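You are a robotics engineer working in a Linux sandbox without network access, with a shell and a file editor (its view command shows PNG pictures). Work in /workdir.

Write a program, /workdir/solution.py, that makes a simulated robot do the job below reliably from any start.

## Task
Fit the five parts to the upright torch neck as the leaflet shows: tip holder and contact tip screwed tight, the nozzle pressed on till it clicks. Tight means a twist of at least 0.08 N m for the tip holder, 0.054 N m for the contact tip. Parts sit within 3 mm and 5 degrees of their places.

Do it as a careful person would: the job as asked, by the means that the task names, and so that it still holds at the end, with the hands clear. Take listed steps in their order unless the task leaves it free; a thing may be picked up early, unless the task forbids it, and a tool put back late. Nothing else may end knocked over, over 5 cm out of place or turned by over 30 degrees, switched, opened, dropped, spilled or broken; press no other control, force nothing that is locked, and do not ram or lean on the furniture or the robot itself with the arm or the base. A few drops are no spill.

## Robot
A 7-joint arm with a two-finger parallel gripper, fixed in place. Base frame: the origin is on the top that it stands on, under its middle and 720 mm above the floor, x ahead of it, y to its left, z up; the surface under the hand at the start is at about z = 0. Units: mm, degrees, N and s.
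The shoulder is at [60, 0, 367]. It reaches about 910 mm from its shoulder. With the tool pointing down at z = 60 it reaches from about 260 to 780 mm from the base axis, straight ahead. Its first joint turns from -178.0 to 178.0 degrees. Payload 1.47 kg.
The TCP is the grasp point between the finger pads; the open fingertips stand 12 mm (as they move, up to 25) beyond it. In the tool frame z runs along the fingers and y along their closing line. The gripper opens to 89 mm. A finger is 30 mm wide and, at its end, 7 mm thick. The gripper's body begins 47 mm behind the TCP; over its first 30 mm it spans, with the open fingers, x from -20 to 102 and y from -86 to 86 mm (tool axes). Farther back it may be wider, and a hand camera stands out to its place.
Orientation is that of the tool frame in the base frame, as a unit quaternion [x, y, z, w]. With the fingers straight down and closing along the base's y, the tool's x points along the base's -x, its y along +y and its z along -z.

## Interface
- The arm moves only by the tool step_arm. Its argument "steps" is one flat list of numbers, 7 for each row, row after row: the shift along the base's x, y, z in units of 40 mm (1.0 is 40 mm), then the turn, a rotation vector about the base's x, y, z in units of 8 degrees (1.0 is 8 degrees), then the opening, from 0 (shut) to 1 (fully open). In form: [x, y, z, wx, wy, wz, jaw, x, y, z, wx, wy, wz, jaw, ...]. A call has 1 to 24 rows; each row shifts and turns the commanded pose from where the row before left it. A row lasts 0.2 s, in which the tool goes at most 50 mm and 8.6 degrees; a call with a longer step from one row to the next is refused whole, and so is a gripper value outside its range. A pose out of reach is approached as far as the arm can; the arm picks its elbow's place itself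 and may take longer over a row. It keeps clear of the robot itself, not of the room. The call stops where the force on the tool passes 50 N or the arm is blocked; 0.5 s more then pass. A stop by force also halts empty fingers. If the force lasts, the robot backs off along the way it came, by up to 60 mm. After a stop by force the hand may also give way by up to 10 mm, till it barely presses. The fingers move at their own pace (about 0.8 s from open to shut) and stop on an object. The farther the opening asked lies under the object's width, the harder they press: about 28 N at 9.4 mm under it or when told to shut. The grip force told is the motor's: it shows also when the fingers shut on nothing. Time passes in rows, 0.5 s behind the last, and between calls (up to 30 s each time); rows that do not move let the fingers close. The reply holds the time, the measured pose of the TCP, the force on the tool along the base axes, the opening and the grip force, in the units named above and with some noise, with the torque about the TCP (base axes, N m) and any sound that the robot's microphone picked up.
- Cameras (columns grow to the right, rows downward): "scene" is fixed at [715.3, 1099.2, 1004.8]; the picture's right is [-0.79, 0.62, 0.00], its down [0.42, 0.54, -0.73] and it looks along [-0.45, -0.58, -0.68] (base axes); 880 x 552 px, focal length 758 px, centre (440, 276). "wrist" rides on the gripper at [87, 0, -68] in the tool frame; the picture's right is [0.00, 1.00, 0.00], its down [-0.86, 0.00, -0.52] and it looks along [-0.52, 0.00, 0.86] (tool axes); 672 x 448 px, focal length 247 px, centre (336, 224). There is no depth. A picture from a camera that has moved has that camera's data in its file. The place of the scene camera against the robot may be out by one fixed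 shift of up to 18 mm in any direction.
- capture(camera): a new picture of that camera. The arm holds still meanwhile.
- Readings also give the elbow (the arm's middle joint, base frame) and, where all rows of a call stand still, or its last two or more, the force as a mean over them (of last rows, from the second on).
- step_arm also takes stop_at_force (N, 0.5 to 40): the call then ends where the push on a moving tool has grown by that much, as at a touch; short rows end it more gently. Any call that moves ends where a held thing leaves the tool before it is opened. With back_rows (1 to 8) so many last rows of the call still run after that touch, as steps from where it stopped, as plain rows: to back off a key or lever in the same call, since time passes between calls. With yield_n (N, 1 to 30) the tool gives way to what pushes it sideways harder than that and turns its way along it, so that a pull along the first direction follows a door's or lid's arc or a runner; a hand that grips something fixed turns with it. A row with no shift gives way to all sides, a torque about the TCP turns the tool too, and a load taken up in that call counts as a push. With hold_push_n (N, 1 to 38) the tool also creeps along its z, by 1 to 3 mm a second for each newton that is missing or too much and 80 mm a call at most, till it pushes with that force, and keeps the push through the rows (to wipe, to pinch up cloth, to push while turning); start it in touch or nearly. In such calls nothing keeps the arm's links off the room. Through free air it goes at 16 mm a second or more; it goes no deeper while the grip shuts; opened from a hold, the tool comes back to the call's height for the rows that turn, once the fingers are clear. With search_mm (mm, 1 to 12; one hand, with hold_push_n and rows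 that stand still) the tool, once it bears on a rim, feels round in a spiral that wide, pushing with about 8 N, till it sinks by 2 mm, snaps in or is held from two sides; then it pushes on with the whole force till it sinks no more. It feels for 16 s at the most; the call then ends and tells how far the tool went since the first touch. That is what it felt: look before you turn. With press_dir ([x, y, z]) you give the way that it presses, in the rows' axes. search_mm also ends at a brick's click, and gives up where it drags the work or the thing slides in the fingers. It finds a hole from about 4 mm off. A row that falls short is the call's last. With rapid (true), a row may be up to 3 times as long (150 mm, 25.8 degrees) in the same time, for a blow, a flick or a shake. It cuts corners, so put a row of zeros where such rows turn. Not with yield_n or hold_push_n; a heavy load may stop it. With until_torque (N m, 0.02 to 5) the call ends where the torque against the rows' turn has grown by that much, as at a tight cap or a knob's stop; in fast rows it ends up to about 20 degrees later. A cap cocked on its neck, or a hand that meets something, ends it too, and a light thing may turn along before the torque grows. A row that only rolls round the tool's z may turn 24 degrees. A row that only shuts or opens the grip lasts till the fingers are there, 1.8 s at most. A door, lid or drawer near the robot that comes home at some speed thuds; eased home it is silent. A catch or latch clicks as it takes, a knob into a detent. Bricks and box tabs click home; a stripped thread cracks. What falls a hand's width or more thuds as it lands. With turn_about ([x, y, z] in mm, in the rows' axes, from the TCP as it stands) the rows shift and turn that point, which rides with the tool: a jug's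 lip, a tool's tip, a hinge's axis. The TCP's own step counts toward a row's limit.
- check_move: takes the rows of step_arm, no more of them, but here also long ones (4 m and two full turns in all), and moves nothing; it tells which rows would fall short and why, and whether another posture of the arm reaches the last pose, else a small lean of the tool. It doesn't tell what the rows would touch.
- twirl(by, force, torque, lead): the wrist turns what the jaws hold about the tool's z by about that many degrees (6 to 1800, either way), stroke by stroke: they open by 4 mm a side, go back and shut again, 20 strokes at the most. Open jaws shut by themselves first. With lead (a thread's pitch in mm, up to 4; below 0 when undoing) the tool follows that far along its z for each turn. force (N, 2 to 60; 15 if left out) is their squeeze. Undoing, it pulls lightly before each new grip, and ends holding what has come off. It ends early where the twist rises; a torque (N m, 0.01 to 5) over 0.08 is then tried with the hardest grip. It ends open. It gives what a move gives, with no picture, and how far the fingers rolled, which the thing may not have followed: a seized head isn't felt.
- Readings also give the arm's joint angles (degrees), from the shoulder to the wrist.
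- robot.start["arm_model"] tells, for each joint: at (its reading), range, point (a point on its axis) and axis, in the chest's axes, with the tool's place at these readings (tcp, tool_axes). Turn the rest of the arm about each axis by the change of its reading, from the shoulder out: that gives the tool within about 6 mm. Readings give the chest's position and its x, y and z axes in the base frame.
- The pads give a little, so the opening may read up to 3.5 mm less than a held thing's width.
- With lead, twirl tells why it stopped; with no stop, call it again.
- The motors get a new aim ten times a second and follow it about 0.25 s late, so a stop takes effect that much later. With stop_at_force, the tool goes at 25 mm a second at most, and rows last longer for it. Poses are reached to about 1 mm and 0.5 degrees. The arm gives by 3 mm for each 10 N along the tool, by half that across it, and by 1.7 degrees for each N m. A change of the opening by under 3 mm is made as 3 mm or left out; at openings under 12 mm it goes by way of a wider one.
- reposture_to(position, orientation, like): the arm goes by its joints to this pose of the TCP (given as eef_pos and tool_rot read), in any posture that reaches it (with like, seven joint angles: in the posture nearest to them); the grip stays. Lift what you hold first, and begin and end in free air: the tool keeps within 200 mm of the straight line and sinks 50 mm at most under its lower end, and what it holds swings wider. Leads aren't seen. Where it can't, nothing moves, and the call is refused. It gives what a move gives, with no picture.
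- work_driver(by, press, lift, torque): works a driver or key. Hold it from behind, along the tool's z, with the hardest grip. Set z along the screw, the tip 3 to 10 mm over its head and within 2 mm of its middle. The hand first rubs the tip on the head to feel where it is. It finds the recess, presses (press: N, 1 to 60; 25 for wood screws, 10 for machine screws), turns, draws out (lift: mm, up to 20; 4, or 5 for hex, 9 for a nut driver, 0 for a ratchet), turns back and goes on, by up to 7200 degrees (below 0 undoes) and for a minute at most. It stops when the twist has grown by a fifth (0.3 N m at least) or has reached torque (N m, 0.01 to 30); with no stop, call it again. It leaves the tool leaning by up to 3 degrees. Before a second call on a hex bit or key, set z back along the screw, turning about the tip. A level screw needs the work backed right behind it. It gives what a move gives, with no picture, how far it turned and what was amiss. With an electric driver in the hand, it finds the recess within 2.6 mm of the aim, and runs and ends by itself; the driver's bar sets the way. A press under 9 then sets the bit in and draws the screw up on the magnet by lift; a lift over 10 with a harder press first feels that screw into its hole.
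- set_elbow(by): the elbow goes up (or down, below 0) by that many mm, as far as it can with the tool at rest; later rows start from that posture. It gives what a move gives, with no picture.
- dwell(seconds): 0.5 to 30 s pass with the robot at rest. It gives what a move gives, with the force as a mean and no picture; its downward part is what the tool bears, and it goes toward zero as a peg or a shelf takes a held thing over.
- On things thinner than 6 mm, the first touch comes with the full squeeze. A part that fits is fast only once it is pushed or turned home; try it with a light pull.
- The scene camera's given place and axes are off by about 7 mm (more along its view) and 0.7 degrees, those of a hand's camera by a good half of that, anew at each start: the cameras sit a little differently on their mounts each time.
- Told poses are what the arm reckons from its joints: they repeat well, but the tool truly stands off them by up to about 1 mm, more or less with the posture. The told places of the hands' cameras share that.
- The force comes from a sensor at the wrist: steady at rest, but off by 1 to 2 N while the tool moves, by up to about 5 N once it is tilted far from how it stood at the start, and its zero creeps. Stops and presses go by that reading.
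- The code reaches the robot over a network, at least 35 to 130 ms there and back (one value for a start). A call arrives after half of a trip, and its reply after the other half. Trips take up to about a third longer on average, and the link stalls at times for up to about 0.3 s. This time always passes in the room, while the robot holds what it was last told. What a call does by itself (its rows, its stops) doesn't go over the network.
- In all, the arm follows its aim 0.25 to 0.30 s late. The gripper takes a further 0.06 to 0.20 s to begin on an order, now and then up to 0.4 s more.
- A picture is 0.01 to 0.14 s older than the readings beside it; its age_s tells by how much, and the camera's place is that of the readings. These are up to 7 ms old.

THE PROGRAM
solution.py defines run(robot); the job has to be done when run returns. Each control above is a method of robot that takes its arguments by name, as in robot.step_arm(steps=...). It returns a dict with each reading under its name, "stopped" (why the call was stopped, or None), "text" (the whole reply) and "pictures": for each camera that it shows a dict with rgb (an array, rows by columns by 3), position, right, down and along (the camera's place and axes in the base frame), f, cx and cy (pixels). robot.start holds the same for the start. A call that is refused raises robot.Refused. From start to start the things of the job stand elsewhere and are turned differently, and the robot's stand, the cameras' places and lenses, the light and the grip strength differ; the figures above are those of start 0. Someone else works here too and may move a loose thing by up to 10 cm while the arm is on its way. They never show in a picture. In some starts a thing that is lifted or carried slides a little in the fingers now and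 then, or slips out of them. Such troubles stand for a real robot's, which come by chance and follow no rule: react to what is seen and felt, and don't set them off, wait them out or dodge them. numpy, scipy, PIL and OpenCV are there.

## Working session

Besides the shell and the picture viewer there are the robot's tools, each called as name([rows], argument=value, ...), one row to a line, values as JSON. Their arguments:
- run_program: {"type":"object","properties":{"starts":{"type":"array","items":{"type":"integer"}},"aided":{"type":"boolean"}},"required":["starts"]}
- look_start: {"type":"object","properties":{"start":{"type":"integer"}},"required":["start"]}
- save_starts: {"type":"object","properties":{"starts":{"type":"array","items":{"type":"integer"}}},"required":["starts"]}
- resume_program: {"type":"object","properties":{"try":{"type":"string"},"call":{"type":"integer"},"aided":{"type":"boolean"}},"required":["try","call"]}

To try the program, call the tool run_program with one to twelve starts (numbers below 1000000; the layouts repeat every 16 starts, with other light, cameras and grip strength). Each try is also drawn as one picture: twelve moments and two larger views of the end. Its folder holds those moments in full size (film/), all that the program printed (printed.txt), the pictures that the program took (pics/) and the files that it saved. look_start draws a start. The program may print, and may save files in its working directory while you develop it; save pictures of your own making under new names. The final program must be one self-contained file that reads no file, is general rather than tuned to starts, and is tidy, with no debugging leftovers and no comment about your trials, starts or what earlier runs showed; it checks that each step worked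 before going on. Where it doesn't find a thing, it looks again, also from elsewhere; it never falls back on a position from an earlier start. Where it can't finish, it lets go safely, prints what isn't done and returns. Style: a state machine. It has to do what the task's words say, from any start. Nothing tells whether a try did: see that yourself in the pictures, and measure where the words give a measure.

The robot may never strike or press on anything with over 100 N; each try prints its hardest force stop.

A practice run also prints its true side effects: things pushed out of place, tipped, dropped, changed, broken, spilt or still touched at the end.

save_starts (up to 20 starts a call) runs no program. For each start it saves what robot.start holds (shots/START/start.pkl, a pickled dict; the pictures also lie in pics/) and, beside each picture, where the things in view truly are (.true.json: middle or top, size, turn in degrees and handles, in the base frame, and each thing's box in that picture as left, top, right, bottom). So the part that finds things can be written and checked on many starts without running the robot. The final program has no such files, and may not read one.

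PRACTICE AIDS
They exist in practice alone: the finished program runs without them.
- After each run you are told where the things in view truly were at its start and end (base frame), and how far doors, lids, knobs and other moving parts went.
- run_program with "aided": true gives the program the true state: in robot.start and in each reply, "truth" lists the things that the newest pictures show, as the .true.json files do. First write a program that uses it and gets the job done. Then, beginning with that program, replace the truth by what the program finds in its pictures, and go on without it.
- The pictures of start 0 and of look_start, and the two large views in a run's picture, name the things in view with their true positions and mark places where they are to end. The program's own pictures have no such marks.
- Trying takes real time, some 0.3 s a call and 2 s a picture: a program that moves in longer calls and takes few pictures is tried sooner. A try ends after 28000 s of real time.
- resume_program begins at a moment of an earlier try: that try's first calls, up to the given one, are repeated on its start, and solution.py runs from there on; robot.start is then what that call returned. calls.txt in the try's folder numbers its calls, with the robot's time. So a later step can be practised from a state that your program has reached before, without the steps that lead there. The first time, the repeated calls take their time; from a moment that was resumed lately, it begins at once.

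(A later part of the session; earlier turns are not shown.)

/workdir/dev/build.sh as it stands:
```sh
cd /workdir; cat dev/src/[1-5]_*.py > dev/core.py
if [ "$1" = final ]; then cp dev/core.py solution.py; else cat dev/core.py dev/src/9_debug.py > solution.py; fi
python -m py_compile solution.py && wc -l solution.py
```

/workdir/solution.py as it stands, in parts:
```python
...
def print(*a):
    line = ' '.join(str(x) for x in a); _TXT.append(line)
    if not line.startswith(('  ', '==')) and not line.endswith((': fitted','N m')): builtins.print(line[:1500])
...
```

```bash
cd /workdir; awk '/== draw_out/{p=1} p' runs/056_start9137/debug.txt | head -75 | cut -c1-230
```

```text
== draw_out tip holder held None truth None
   choose None 0.0s
   choose Reach([231.5   58.67  28.89] z[-0.78  0.21 -0.59] o40 q[   3.   58.   -4.  113. -163.  -64.   -1.]) 0.0s
   [20] step t195.6 [166.7,109.6,239.5] F[0.0,0.1,0.0] M0.0 w40.3 q[86,-31,-28,158,162,-51,-147]    
   [21] repo t203.0 [231.9,58.3,109.2] F[-0.4,-0.4,-1.1] M-0.08 w40.3 q[6,51,-7,117,-162,-67,-2] like[5,51,-6,117,-163,-67,-1]   
   [22] repo t204.0 [231.8,58.6,68.6] F[0.0,-0.7,-1.1] M-0.1 w40.3 q[6,58,-7,113,-161,-64,-3] like[3,58,-4,113,-163,-64,-1]   
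   [23] step t205.0 [231.6,58.6,68.9] F[0.1,-0.7,-1.1] M-0.1 w40.3 q[6,58,-7,113,-161,-64,-3]    
   [24] stepG t208.2 [231.5,58.7,36.1] F[-0.4,-0.5,-1.0] M-0.09 w40.3 q[7,64,-9,109,-158,-63,-6]    
   [25] stepG t210.8 [231.8,58.6,28.2] F[-0.4,-0.8,-1.0] M-0.13 w40.3 q[7,66,-9,108,-158,-63,-6]    
   [26] stepG t216.2 [164.6,78.0,28.4] F[-0.2,-0.9,-1.1] M-0.13 w40.3 q[8,62,-6,122,-155,-53,-8]    
   [27] stepG t218.0 [150.1,82.1,28.0] F[-0.2,-0.8,-1.5] M-0.12 w40.3 q[8,62,-6,125,-154,-50,-9]    
   [28] step t219.6 [150.2,82.0,28.1] F[0.0,-0.8,-1.0] M-0.1 w16.0 q[8,62,-6,125,-154,-50,-9]    
   [29] step t224.0 [232.8,60.6,29.8] F[-0.3,-0.9,-1.3] M-0.13 w16.0 q[7,66,-9,108,-158,-63,-6]    
   [30] step t225.6 [232.8,60.7,29.8] F[0.0,-0.9,-0.8] M-0.12 w50.1 q[7,66,-9,108,-158,-63,-6]    
   [31] step t226.8 [233.2,60.7,70.2] F[0.0,-0.4,-1.2] M-0.06 w50.1 q[8,58,-10,113,-159,-65,-5]    
== inspect tip holder held None truth None
   [32] step t228.2 [233.2,60.7,70.2] F[0.1,-0.3,-1.3] M-0.05 w59.9 q[8,58,-10,113,-159,-65,-5]    
   choose Reach([260.01  77.76  80.  ] z[ 0.  0. -1.] o60 q[  33.   15.  -18.  151. -163.  -16.  -20.]) 0.2s
   [33] repo t230.3 [260.1,78.2,80.2] F[0.6,0.3,-0.6] M0.0 w59.9 q[34,15,-18,151,-163,-16,-20] like[33,15,-18,151,-163,-16,-20]   
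   [34] step t231.3 [260.3,78.0,80.0] F[0.7,0.4,-0.7] M0.0 w59.9 q[34,15,-18,150,-163,-16,-20]    
   [35] picture 7
   refine (P([216.56  61.36   7.9 ] az-14.0 el0.0) 0.16) 0.0s
   refine (P([216.77  61.31   7.9 ] az166.0 el0.0) 0.14) 0.0s
   band_contrast 1.15 0.0s
   identify (0.91 P([216.56  61.36   7.9 ] az-14.0 el0.0) 7.65) 0.1s
   choose Reach([236.56  96.    80.  ] z[-0. -0. -1.] o60 q[  41.   13.  -18.  153. -163.  -14.  127.]) 0.1s
   [36] repo t235.2 [237.1,95.4,80.0] F[0.9,-0.2,0.2] M0.0 w59.9 q[44,14,-24,154,-157,-15,119] like[41,13,-18,153,-163,-14,127]   
   [37] step t236.2 [236.4,95.9,80.0] F[0.5,-0.1,0.2] M0.0 w59.9 q[44,14,-24,154,-157,-15,119]    
   [38] picture 8
   refine (P([216.65  61.32   7.9 ] az166.0 el0.0) 0.25) 0.0s
   refine (P([216.39  61.39   7.9 ] az-14.1 el0.0) 0.25) 0.0s
   band_contrast -1.15 0.0s
   band_contrast -0.76 0.0s
   identify (0.92 P([216.39  61.39   7.9 ] az-14.1 el0.0) 6.38) 0.2s
== take tip holder held None truth None
   choose None 0.0s
   choose None 0.0s
   choose None 0.1s
   choose Reach([215.02  55.93  28.91] z[-0.06 -0.25 -0.97] o44 q[ 41.  20.   2. 152. 157. -23. -11.]) 1.6s
   [39] repo t245.6 [214.6,55.9,118.5] F[0.8,0.0,-0.6] M-0.03 w59.9 q[34,11,8,153,160,-30,-15] like[38,11,2,153,162,-30,-18]   
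   [40] repo t246.6 [214.5,55.7,78.4] F[0.5,0.1,-0.4] M-0.02 w59.9 q[38,20,6,152,153,-23,-7] like[41,20,2,152,157,-23,-11]   
   [41] step t247.6 [214.7,55.7,78.9] F[0.9,0.3,-0.2] M-0.03 w59.9 q[38,20,5,153,153,-23,-7]    
   [42] step t249.0 [214.8,55.5,78.9] F[0.7,-0.1,-0.5] M-0.03 w44.0 q[37,19,6,153,154,-23,-8]    
   [43] picture 9
   refine (P([216.39  61.68   7.9 ] az-14.3 el0.0) 0.28) 0.0s
   [44] step t250.2 [214.8,55.6,78.9] F[0.9,0.1,-0.5] M-0.03 w44.0 q[37,19,6,153,154,-23,-8]    
   [45] stepG t254.4 [215.0,56.3,35.8] F[0.9,0.0,-0.4] M-0.03 w44.0 q[44,29,0,151,149,-15,0]    
   [46] stepG t257.7 [215.3,56.4,26.9] F[0.4,-0.1,0.0] M-0.01 w44.0 q[46,31,-1,150,149,-14,1]   TOUCH 
   [47] step t259.3 [215.6,57.4,28.0] F[0.7,1.0,5.2] M-0.02 w28.0 q[46,31,0,150,149,-14,1]    
   [48] step t261.1 [214.8,56.3,76.2] F[0.7,0.3,-1.0] M-0.03 w28.0 q[36,20,7,153,152,-22,-5]    
== move_aside tip holder held P([-9.32  0.   18.33] az-90.0 el-0.0) truth None
   choose Reach([452.26 301.65  27.74] z[ 0.25 -0.06 -0.97] o44 q[  47.   47.    0.   93.  157.  -35. -100.]) 1.5s
   [49] step t266.1 [296.3,140.8,119.4] F[0.9,0.0,-0.4] M-0.02 w28.0 q[27,20,20,136,150,-34,-34]    
   [50] step t268.9 [378.0,225.3,118.7] F[0.6,-0.3,-0.7] M0.0 w28.0 q[26,32,25,117,141,-40,-57]    
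   [51] repo t270.1 [378.7,226.3,119.0] F[0.4,0.5,-0.5] M-0.01 w28.0 q[40,30,7,115,156,-36,-71] like[43,30,3,115,159,-36,-74]   
   [52] step t272.9 [451.7,301.5,72.3] F[0.4,0.2,0.1] M0.0 w28.0 q[39,47,12,95,141,-37,-87]    
   [53] step t273.9 [451.9,301.0,72.7] F[0.7,0.3,0.2] M-0.01 w28.0 q[39,47,12,95,141,-37,-87]    
   [54] stepG t277.5 [452.1,301.4,35.3] F[0.7,0.0,-0.2] M0.0 w28.0 q[40,52,11,93,139,-35,-85]    
   [55] stepG t281.1 [452.2,301.2,28.7] F[0.7,-0.4,0.9] M0.0 w28.0 q[40,53,11,93,139,-34,-84]   TOUCH 
   [56] stepG t282.3 [452.1,301.4,28.7] F[0.8,-0.1,0.9] M0.0 w28.0 q[40,53,11,93,139,-34,-84]   TOUCH 
   [57] step t284.1 [452.1,301.4,28.7] F[0.7,0.0,0.6] M0.0 w43.7 q[40,53,11,93,139,-34,-84]    
   [58] step t285.3 [451.7,301.7,87.3] F[0.5,0.3,0.4] M-0.01 w43.7 q[36,46,16,95,140,-40,-87]    
== inspect tip holder held None truth None
   [59] step t286.9 [451.6,301.6,87.1] F[0.4,0.2,0.4] M-0.01 w59.6 q[36,46,16,95,140,-40,-87]    
   choose Reach([448.   302.74  80.  ] z[ 0. -0. -1.] o60 q[ 38.  30.  -0. 123.  -0.  27. -82.]) 0.1s
   [60] repo t290.6 [447.9,303.1,79.9] F[0.2,0.5,-0.6] M0.0 w59.6 q[36,30,2,123,-2,27,-81] like[38,30,0,123,0,27,-82]   
   [61] step t291.6 [448.1,303.1,79.7] F[0.3,0.1,-0.2] M0.0 w59.6 q[36,30,2,123,-2,27,-81]    
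   [62] picture 10
   refine (P([443.56 303.2    7.9 ] az75.2 el0.0) 0.20) 0.0s
   refine (P([443.64 303.47   7.9 ] az-104.7 el0.0) 0.22) 0.0s
   band_contrast 0.74 0.0s
   identify (0.93 P([443.56 303.2    7.9 ] az75.2 el0.0) 4.95) 0.1s
   choose Reach([443.56 303.2   80.  ] z[-0. -0. -1.] o60 q[ 38.  29.   0. 124.  -0.  27.  -2.]) 0.1s
   [63] repo t294.3 [444.0,303.3,79.8] F[0.1,0.0,0.0] M0.01 w59.6 q[38,29,1,124,-1,27,-1] like[38,29,0,124,0,27,-2]   
   [64] step t295.3 [444.1,303.3,79.6] F[0.0,0.3,0.2] M0.01 w59.6 q[38,29,0,124,-1,27,-1]    
```

View /workdir/runs/056_start9137/film.png

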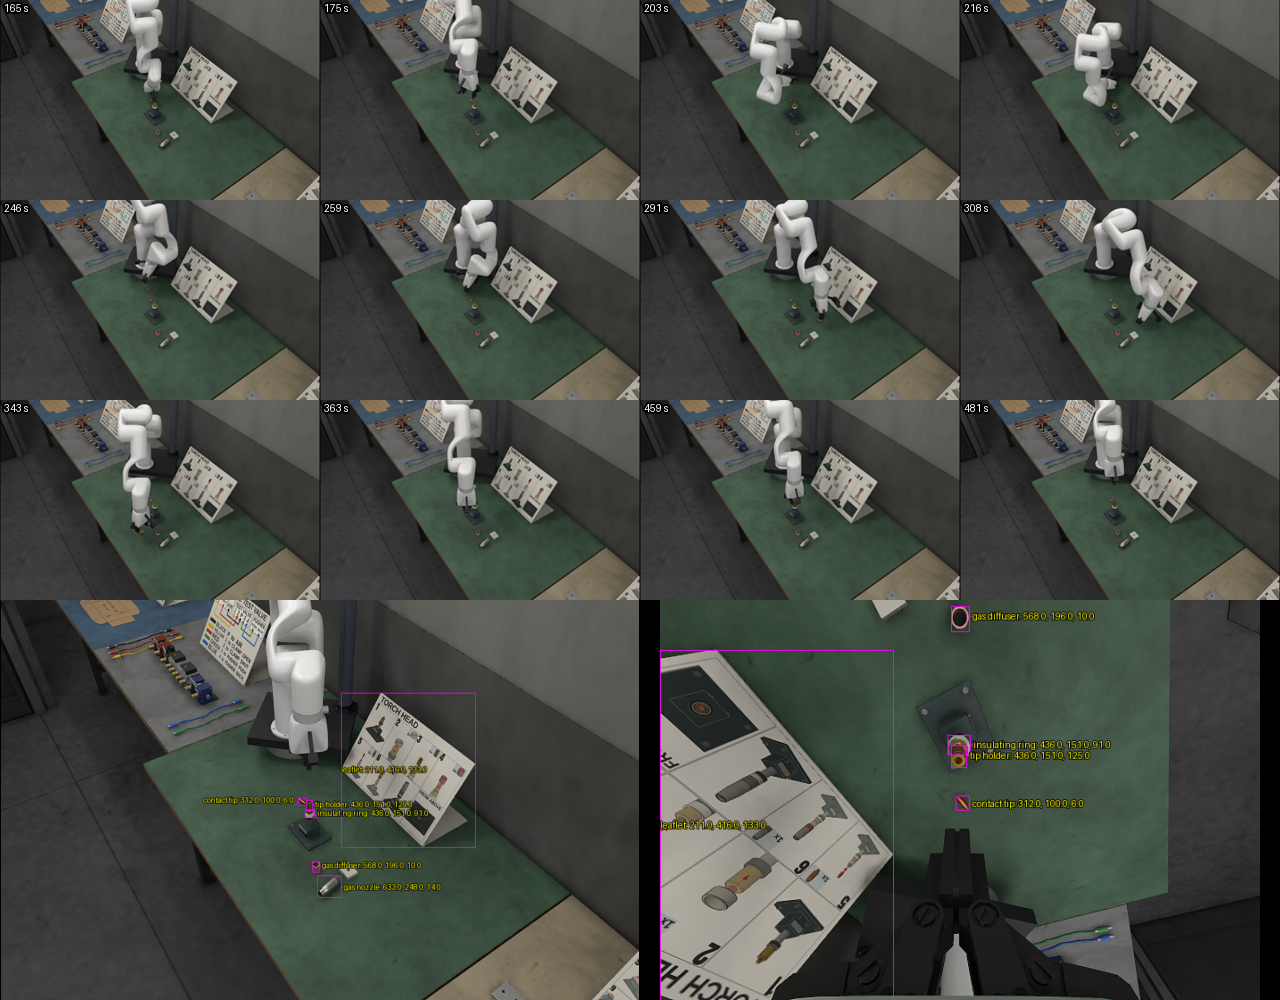

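```bash
cd /workdir; sh dev/build.sh final; cp solution.py dev/final_v2.py; awk 'length>120' solution.py; python -m pyflakes solution.py 2>&1 | head; python - <<'EOF'
import ast,re
src=open('/workdir/solution.py').read();t=ast.parse(src)
names=set()
for n in ast.walk(t):
    if isinstance(n,(ast.FunctionDef,ast.ClassDef)):names.add(n.name)
    if isinstance(n,ast.Name) and isinstance(n.ctx,ast.Store):names.add(n.id)
    if isinstance(n,ast.Attribute) and isinstance(n.ctx,ast.Store):names.add(n.attr)
print([n for n in names if len(re.findall(r'\b'+n+r'\b',src))<2])
print(re.findall(r'open\(|pickle|truth|debug|import \w+',src))
EOF
grep -n "#" solution.py | cut -c1-170
```

```text
1865 solution.py
python3.13: No module named pyflakes
[]
['import contextlib', 'import functools', 'import itertools', 'import NamedTuple', 'import cv2', 'import numpy', 'import least_squares', 'import Rotation']
26:# ---------------------------------------------------------------- geometry
79:# ---------------------------------------------------------------- the parts
101:    pieces: tuple           # convex stretches of the outline, as (height, radius) pairs
102:    bore: float = 0.0       # radius of the hole that one can see through
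103:    two_way: bool = False   # either end may go down
104:    mirrors: bool = False   # when it stands, its side takes on the bench's colour
105:    grip: tuple = (0, 0)    # the stretch that the pads can hold
106:    hold: float = 0.0       # the TCP over the lower end, when held from above
107:    rim: float = 0.0        # height at which the lower end meets the torch when it is off centre
108:    seat: float = 0.0       # height at which the lower end comes to rest
109:    home: float = 0.0       # height of the lower end when it is fitted
110:    pitch: float = 0.0      # of its thread
111:    twist: float = 0.0      # the least at which it counts as tight
161:BOLT_PLACE, BOLT_RADIUS, BOLT_TOP = (48, 33), 5.5, 12      # one in each corner of the plate
168:# ---------------------------------------------------------------- the robot's shape
276:# ---------------------------------------------------------------- pictures
428:# ---------------------------------------------------------------- finding round things
662:# ---------------------------------------------------------------- what is where
667:    LAYERS = ((1.5, 10.0), (10.0, 16.0), (16.0, 22.0), (22.0, 30.0))   # height tested, and the layer's top
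863:# ---------------------------------------------------------------- moving the arm
867:    FREE_STEP, CARRY_STEP = 35.0, 11.0      # mm per row
868:    WIDTH_PLAY = 1.5                        # by how much the grip's width may change while it holds a part
1035:        self.shunned, self.barred = [], []      # postures that gave trouble, and reaches that are not to be repeated
1155:# ---------------------------------------------------------------- ways to take and set down a part
1159:FINGER_LIFTS = np.array([1, 4, PLATE_TOP + 1.6, BOLT_TOP + 1])      # heights to try for the fingertips
1279:# ---------------------------------------------------------------- the job
1287:    SPIRAL_WIDTHS = (3.0, 5.0, 7.0)             # for each attempt to feel a part onto the torch
1288:    PRESS_FORCES = (10, 33, 33, 44, 44, 44)     # the most for each push on the nozzle
1321:    # ------------------------------------------------------------ looking
1365:    # ------------------------------------------------------------ states: getting to know the place
1454:    # ------------------------------------------------------------ states: getting the part upright in the hand
1489:        self.room.mark(pose.centre, 50, False)      # in the platform's shadow, bare bench cannot be told by its colour
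1654:    # ------------------------------------------------------------ states: fitting the part
1798:    # ------------------------------------------------------------ states: trouble and the end
```

run_program(starts=[20000,20017,20034,20051,20068,20085,20102,20119,20136,20153,20170,20187])

```text
start 20000: the program ran to its end; ended at 1176 s after 583 calls; force stops 0; side effects: none; picture: runs/057_start20000/film.png
truly, at the start (base frame, mm): insulating ring middle [119.0, 285.0, 6.0], turned 78.0 degrees; gas diffuser middle [245.0, 523.0, 10.0], turned -129.0 degrees; tip holder middle [49.0, 442.0, 8.0], turned 113.0 degrees; contact tip middle [25.0, 532.0, 6.0], turned 116.0 degrees; gas nozzle middle [72.0, 557.0, 14.0], turned -28.0 degrees; leaflet middle [-219.0, 374.0, 133.0], turned 80.0 degrees
truly, at the end (base frame, mm): insulating ring middle [152.0, 415.0, 91.0], turned 107.0 degrees; contact tip middle [152.0, 415.0, 149.0], turned -36.0 degrees; gas nozzle middle [152.0, 415.0, 133.0], turned 81.0 degrees; leaflet middle [-219.0, 374.0, 133.0], turned 80.0 degrees
insulating ring: fitted
tip holder: not found
tip holder: tightened with 0.160 N m
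tip holder: fitted
gas diffuser: fitted
contact tip: tightened with 0.111 N m
contact tip: fitted
gas nozzle: it does not go onto the torch
gas nozzle: pressed on, and it has clicked
gas nozzle: fitted
All five parts are fitted.

start 20017: the program ran to its end; ended at 1164 s after 596 calls; force stops 0; side effects: none; picture: runs/057_start20017/film.png
truly, at the start (base frame, mm): insulating ring middle [280.0, 227.0, 6.0], turned 76.0 degrees; gas diffuser middle [568.0, 196.0, 10.0], turned -104.0 degrees; tip holder middle [224.0, 77.0, 8.0], turned 23.0 degrees; contact tip middle [312.0, 100.0, 6.0], turned 56.0 degrees; gas nozzle middle [633.0, 248.0, 14.0], turned -33.0 degrees; leaflet middle [211.0, 416.0, 133.0], turned 45.0 degrees
truly, at the end (base frame, mm): insulating ring middle [437.0, 150.0, 91.0], turned 53.0 degrees; contact tip middle [436.0, 151.0, 149.0], turned 143.0 degrees; gas nozzle middle [436.0, 151.0, 133.0], turned 36.0 degrees; leaflet middle [211.0, 416.0, 133.0], turned 45.0 degrees
insulating ring: fitted
tip holder: it slipped out of the fingers
tip holder: tightened with 0.163 N m
tip holder: fitted
gas diffuser: fitted
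contact tip: it slipped out of the fingers
contact tip: it slipped out of the fingers
contact tip: tightened with 0.090 N m
contact tip: fitted
gas nozzle: it slipped out of the fingers
gas nozzle: pressed on, and it has clicked
gas nozzle: fitted
All five parts are fitted.

start 20034: the program ran to its end; ended at 900 s after 441 calls; force stops 0; side effects: none; picture: runs/057_start20034/film.png
truly, at the start (base frame, mm): insulating ring middle [324.0, 426.0, 6.0], turned 178.0 degrees; gas diffuser middle [560.0, 482.0, 10.0], turned 160.0 degrees; tip holder middle [423.0, 108.0, 8.0], turned 13.0 degrees; contact tip middle [225.0, 354.0, 6.0], turned -88.0 degrees; gas nozzle middle [663.0, 266.0, 14.0], turned -44.0 degrees
truly, at the end (base frame, mm): insulating ring middle [435.0, 252.0, 91.0], turned 154.0 degrees; contact tip middle [435.0, 252.0, 149.0], turned -104.0 degrees; gas nozzle middle [435.0, 252.0, 133.0], turned 159.0 degrees; leaflet middle [504.0, -54.0, 133.0], turned -176.0 degrees
insulating ring: fitted
tip holder: tightened with 0.137 N m
tip holder: fitted
gas diffuser: fitted
contact tip: it slipped out of the fingers
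contact tip: tightened with 0.087 N m
contact tip: fitted
gas nozzle: pressed on, and it has clicked
gas nozzle: fitted
All five parts are fitted.

start 20051: the program ran to its end; ended at 1584 s after 914 calls; force stops 0; side effects: none; picture: runs/057_start20051/film.png
truly, at the start (base frame, mm): insulating ring middle [649.0, 402.0, 6.0], turned -54.0 degrees; gas diffuser middle [382.0, 276.0, 10.0], turned 26.0 degrees; tip holder middle [438.0, 20.0, 8.0], turned 71.0 degrees; contact tip middle [367.0, 136.0, 6.0], turned -20.0 degrees; gas nozzle middle [639.0, 159.0, 14.0], turned 162.0 degrees; leaflet middle [680.0, -42.0, 133.0], turned -139.0 degrees
truly, at the end (base frame, mm): insulating ring middle [483.0, 204.0, 91.0], turned -107.0 degrees; gas diffuser middle [483.0, 203.0, 121.0], turned 11.0 degrees; tip holder middle [483.0, 203.0, 125.0], turned 40.0 degrees; contact tip middle [483.0, 203.0, 149.0], turned 126.0 degrees; gas nozzle middle [713.0, 117.0, 14.0], turned -146.0 degrees; gripper finger middle [-56.0, -280.0, 9.0], turned -138.0 degrees; gripper finger middle [-112.0, -337.0, 9.0], turned -131.0 degrees; cover plate middle [6.0, -430.0, 5.0], turned -133.0 degrees; wedge piston middle [-136.0, -416.0, 34.0], turned -135.0 degrees
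insulating ring: it slipped out of the fingers
insulating ring: fitted
tip holder: it slipped out of the fingers
tip holder: it slipped out of the fingers
tip holder: tightened with 0.146 N m
tip holder: fitted
gas diffuser: fitted
contact tip: it slipped out of the fingers
contact tip: tightened with 0.088 N m
contact tip: fitted
gas nozzle: it slipped out of the fingers
gas nozzle: not found
gas nozzle: the fingers shut to 23.6 mm, which is not its width
gas nozzle: not found
gas nozzle: the fingers shut to 24.0 mm, which is not its width
gas nozzle: not found
gas nozzle: not found
gas nozzle: not found
gas nozzle: not found
gas nozzle: not found
gas nozzle: not found
Not done: gas nozzle

start 20068: the program ran to its end; ended at 935 s after 478 calls; force stops 0; side effects: none; picture: runs/057_start20068/film.png
truly, at the start (base frame, mm): insulating ring middle [526.0, 98.0, 6.0], turned -125.0 degrees; gas diffuser middle [386.0, 174.0, 10.0], turned 36.0 degrees; tip holder middle [406.0, 269.0, 8.0], turned -115.0 degrees; contact tip middle [394.0, 15.0, 6.0], turned -156.0 degrees; gas nozzle middle [636.0, 323.0, 14.0], turned -7.0 degrees
truly, at the end (base frame, mm): insulating ring middle [483.0, 203.0, 91.0], turned -110.0 degrees; contact tip middle [483.0, 203.0, 149.0], turned -106.0 degrees; gas nozzle middle [483.0, 203.0, 133.0], turned 180.0 degrees; leaflet middle [687.0, -56.0, 133.0], turned -148.0 degrees
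insulating ring: fitted
tip holder: not found
tip holder: tightened with 0.175 N m
tip holder: fitted
gas diffuser: fitted
contact tip: tightened with 0.085 N m
contact tip: fitted
gas nozzle: it slipped out of the fingers
gas nozzle: it slipped out of the fingers
gas nozzle: pressed on, and it has clicked
gas nozzle: fitted
All five parts are fitted.

start 20085: the program ran to its end; ended at 1437 s after 790 calls; force stops 0; side effects: none; picture: runs/057_start20085/film.png
truly, at the start (base frame, mm): insulating ring middle [521.0, -462.0, 6.0], turned -129.0 degrees; gas diffuser middle [297.0, -309.0, 10.0], turned 176.0 degrees; tip holder middle [459.0, -147.0, 8.0], turned 30.0 degrees; contact tip middle [341.0, -173.0, 6.0], turned -122.0 degrees; gas nozzle middle [437.0, -413.0, 14.0], turned -148.0 degrees; leaflet middle [186.0, -496.0, 133.0], turned 144.0 degrees
truly, at the end (base frame, mm): insulating ring middle [415.0, -270.0, 91.0], turned -121.0 degrees; contact tip middle [415.0, -271.0, 149.0], turned -113.0 degrees; gas nozzle middle [415.0, -271.0, 133.0], turned -155.0 degrees; leaflet middle [186.0, -496.0, 133.0], turned 144.0 degrees
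insulating ring: fitted
tip holder: it slipped out of the fingers
tip holder: it slipped out of the fingers
tip holder: it slipped out of the fingers
tip holder: it slipped out of the fingers
tip holder: it slipped out of the fingers
tip holder: tightened with 0.180 N m
tip holder: fitted
gas diffuser: fitted
contact tip: it slipped out of the fingers
contact tip: it slipped out of the fingers
contact tip: tightened with 0.107 N m
contact tip: fitted
gas nozzle: pressed on, and it has clicked
gas nozzle: fitted
All five parts are fitted.

start 20102: the program ran to its end; ended at 853 s after 425 calls; force stops 0; side effects: none; picture: runs/057_start20102/film.png
truly, at the start (base frame, mm): insulating ring middle [449.0, -168.0, 6.0], turned -41.0 degrees; gas diffuser middle [362.0, -380.0, 10.0], turned 163.0 degrees; tip holder middle [496.0, -336.0, 8.0], turned 23.0 degrees; contact tip middle [396.0, -331.0, 8.0], turned -91.0 degrees; gas nozzle middle [278.0, -279.0, 14.0], turned -94.0 degrees; leaflet middle [182.0, -491.0, 133.0], turned 128.0 degrees
truly, at the end (base frame, mm): insulating ring middle [416.0, -271.0, 91.0], turned -55.0 degrees; contact tip middle [415.0, -271.0, 149.0], turned 37.0 degrees; gas nozzle middle [415.0, -271.0, 133.0], turned -158.0 degrees; leaflet middle [182.0, -491.0, 133.0], turned 128.0 degrees
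insulating ring: fitted
tip holder: tightened with 0.158 N m
tip holder: fitted
gas diffuser: fitted
contact tip: tightened with 0.093 N m
contact tip: fitted
gas nozzle: pressed on, and it has clicked
gas nozzle: fitted
All five parts are fitted.

start 20119: the program ran to its end; ended at 808 s after 400 calls; force stops 0; side effects: none; picture: runs/057_start20119/film.png
truly, at the start (base frame, mm): insulating ring middle [206.0, 305.0, 6.0], turned 151.0 degrees; gas diffuser middle [264.0, 287.0, 10.0], turned -88.0 degrees; tip holder middle [294.0, 546.0, 8.0], turned 72.0 degrees; contact tip middle [332.0, 673.0, 6.0], turned -101.0 degrees; gas nozzle middle [311.0, 604.0, 14.0], turned 168.0 degrees; leaflet middle [-29.0, 510.0, 133.0], turned 105.0 degrees
truly, at the end (base frame, mm): insulating ring middle [202.0, 415.0, 91.0], turned 158.0 degrees; contact tip middle [202.0, 415.0, 149.0], turned -52.0 degrees; gas nozzle middle [202.0, 415.0, 133.0], turned -49.0 degrees; leaflet middle [-29.0, 510.0, 133.0], turned 105.0 degrees
insulating ring: fitted
tip holder: tightened with 0.195 N m
tip holder: fitted
gas diffuser: fitted
contact tip: tightened with 0.093 N m
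contact tip: fitted
gas nozzle: pressed on, and it has clicked
gas nozzle: fitted
All five parts are fitted.

start 20136: the program ran to its end; ended at 813 s after 403 calls; force stops 0; side effects: none; picture: runs/057_start20136/film.png
truly, at the start (base frame, mm): insulating ring middle [115.0, 392.0, 6.0], turned 114.0 degrees; gas diffuser middle [278.0, 354.0, 10.0], turned -128.0 degrees; tip holder middle [211.0, 317.0, 8.0], turned -161.0 degrees; contact tip middle [162.0, 475.0, 6.0], turned 140.0 degrees; gas nozzle middle [240.0, 730.0, 14.0], turned -139.0 degrees; leaflet middle [-70.0, 542.0, 133.0], turned 103.0 degrees
truly, at the end (base frame, mm): insulating ring middle [252.0, 465.0, 91.0], turned 159.0 degrees; contact tip middle [252.0, 465.0, 149.0], turned -53.0 degrees; gas nozzle middle [252.0, 465.0, 134.0], turned -53.0 degrees; leaflet middle [-70.0, 542.0, 133.0], turned 103.0 degrees
insulating ring: fitted
tip holder: tightened with 0.147 N m
tip holder: fitted
gas diffuser: fitted
contact tip: tightened with 0.100 N m
contact tip: fitted
gas nozzle: pressed on, and it has clicked
gas nozzle: fitted
All five parts are fitted.

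start 20153: the program ran to its end; ended at 901 s after 458 calls; force stops 0; side effects: none; picture: runs/057_start20153/film.png
truly, at the start (base frame, mm): insulating ring middle [375.0, 226.0, 6.0], turned -82.0 degrees; gas diffuser middle [204.0, 331.0, 10.0], turned 113.0 degrees; tip holder middle [314.0, 332.0, 8.0], turned -76.0 degrees; contact tip middle [433.0, 587.0, 6.0], turned -93.0 degrees; gas nozzle middle [332.0, 472.0, 14.0], turned -57.0 degrees
truly, at the end (base frame, mm): insulating ring middle [253.0, 415.0, 91.0], turned -53.0 degrees; contact tip middle [252.0, 415.0, 149.0], turned -55.0 degrees; gas nozzle middle [252.0, 415.0, 133.0], turned -55.0 degrees; leaflet middle [44.0, 372.0, 133.0], turned 111.0 degrees
insulating ring: fitted
tip holder: tightened with 0.148 N m
tip holder: fitted
gas diffuser: fitted
contact tip: tightened with 0.091 N m
contact tip: fitted
gas nozzle: pressed on, and it has clicked
gas nozzle: fitted
All five parts are fitted.

start 20170: the program ran to its end; ended at 1066 s after 556 calls; force stops 0; side effects: none; picture: runs/057_start20170/film.png
truly, at the start (base frame, mm): insulating ring middle [320.0, 103.0, 6.0], turned 60.0 degrees; gas diffuser middle [323.0, 268.0, 10.0], turned 30.0 degrees; tip holder middle [443.0, 288.0, 8.0], turned -149.0 degrees; contact tip middle [539.0, 108.0, 6.0], turned 56.0 degrees; gas nozzle middle [733.0, 169.0, 14.0], turned -19.0 degrees
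truly, at the end (base frame, mm): insulating ring middle [485.0, 202.0, 91.0], turned 102.0 degrees; contact tip middle [485.0, 202.0, 149.0], turned 30.0 degrees; gas nozzle middle [485.0, 202.0, 133.0], turned 131.0 degrees; leaflet middle [518.0, -106.0, 133.0], turned -176.0 degrees
insulating ring: it is no longer where it was
insulating ring: fitted
tip holder: it slipped out of the fingers
tip holder: tightened with 0.125 N m
tip holder: fitted
gas diffuser: fitted
contact tip: it slipped out of the fingers
contact tip: tightened with 0.090 N m
contact tip: fitted
gas nozzle: pressed on, and it has clicked
gas nozzle: fitted
All five parts are fitted.

start 20187: the program ran to its end; ended at 1051 s after 547 calls; force stops 0; side effects: none; picture: runs/057_start20187/film.png
truly, at the start (base frame, mm): insulating ring middle [222.0, 392.0, 6.0], turned -142.0 degrees; gas diffuser middle [431.0, 263.0, 10.0], turned -161.0 degrees; tip holder middle [469.0, 423.0, 8.0], turned -47.0 degrees; contact tip middle [396.0, 216.0, 6.0], turned -167.0 degrees; gas nozzle middle [415.0, 335.0, 14.0], turned -136.0 degrees; leaflet middle [448.0, 51.0, 133.0], turned -143.0 degrees
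truly, at the end (base frame, mm): insulating ring middle [341.0, 344.0, 91.0], turned -159.0 degrees; contact tip middle [341.0, 344.0, 149.0], turned 169.0 degrees; gas nozzle middle [342.0, 345.0, 134.0], turned -81.0 degrees; leaflet middle [448.0, 51.0, 133.0], turned -143.0 degrees
insulating ring: fitted
tip holder: tightened with 0.143 N m
tip holder: fitted
gas diffuser: not found
gas diffuser: fitted
contact tip: tightened with 0.107 N m
contact tip: fitted
gas nozzle: it slipped out of the fingers
gas nozzle: it slipped out of the fingers
gas nozzle: pressed on, and it has clicked
gas nozzle: fitted
All five parts are fitted.
```

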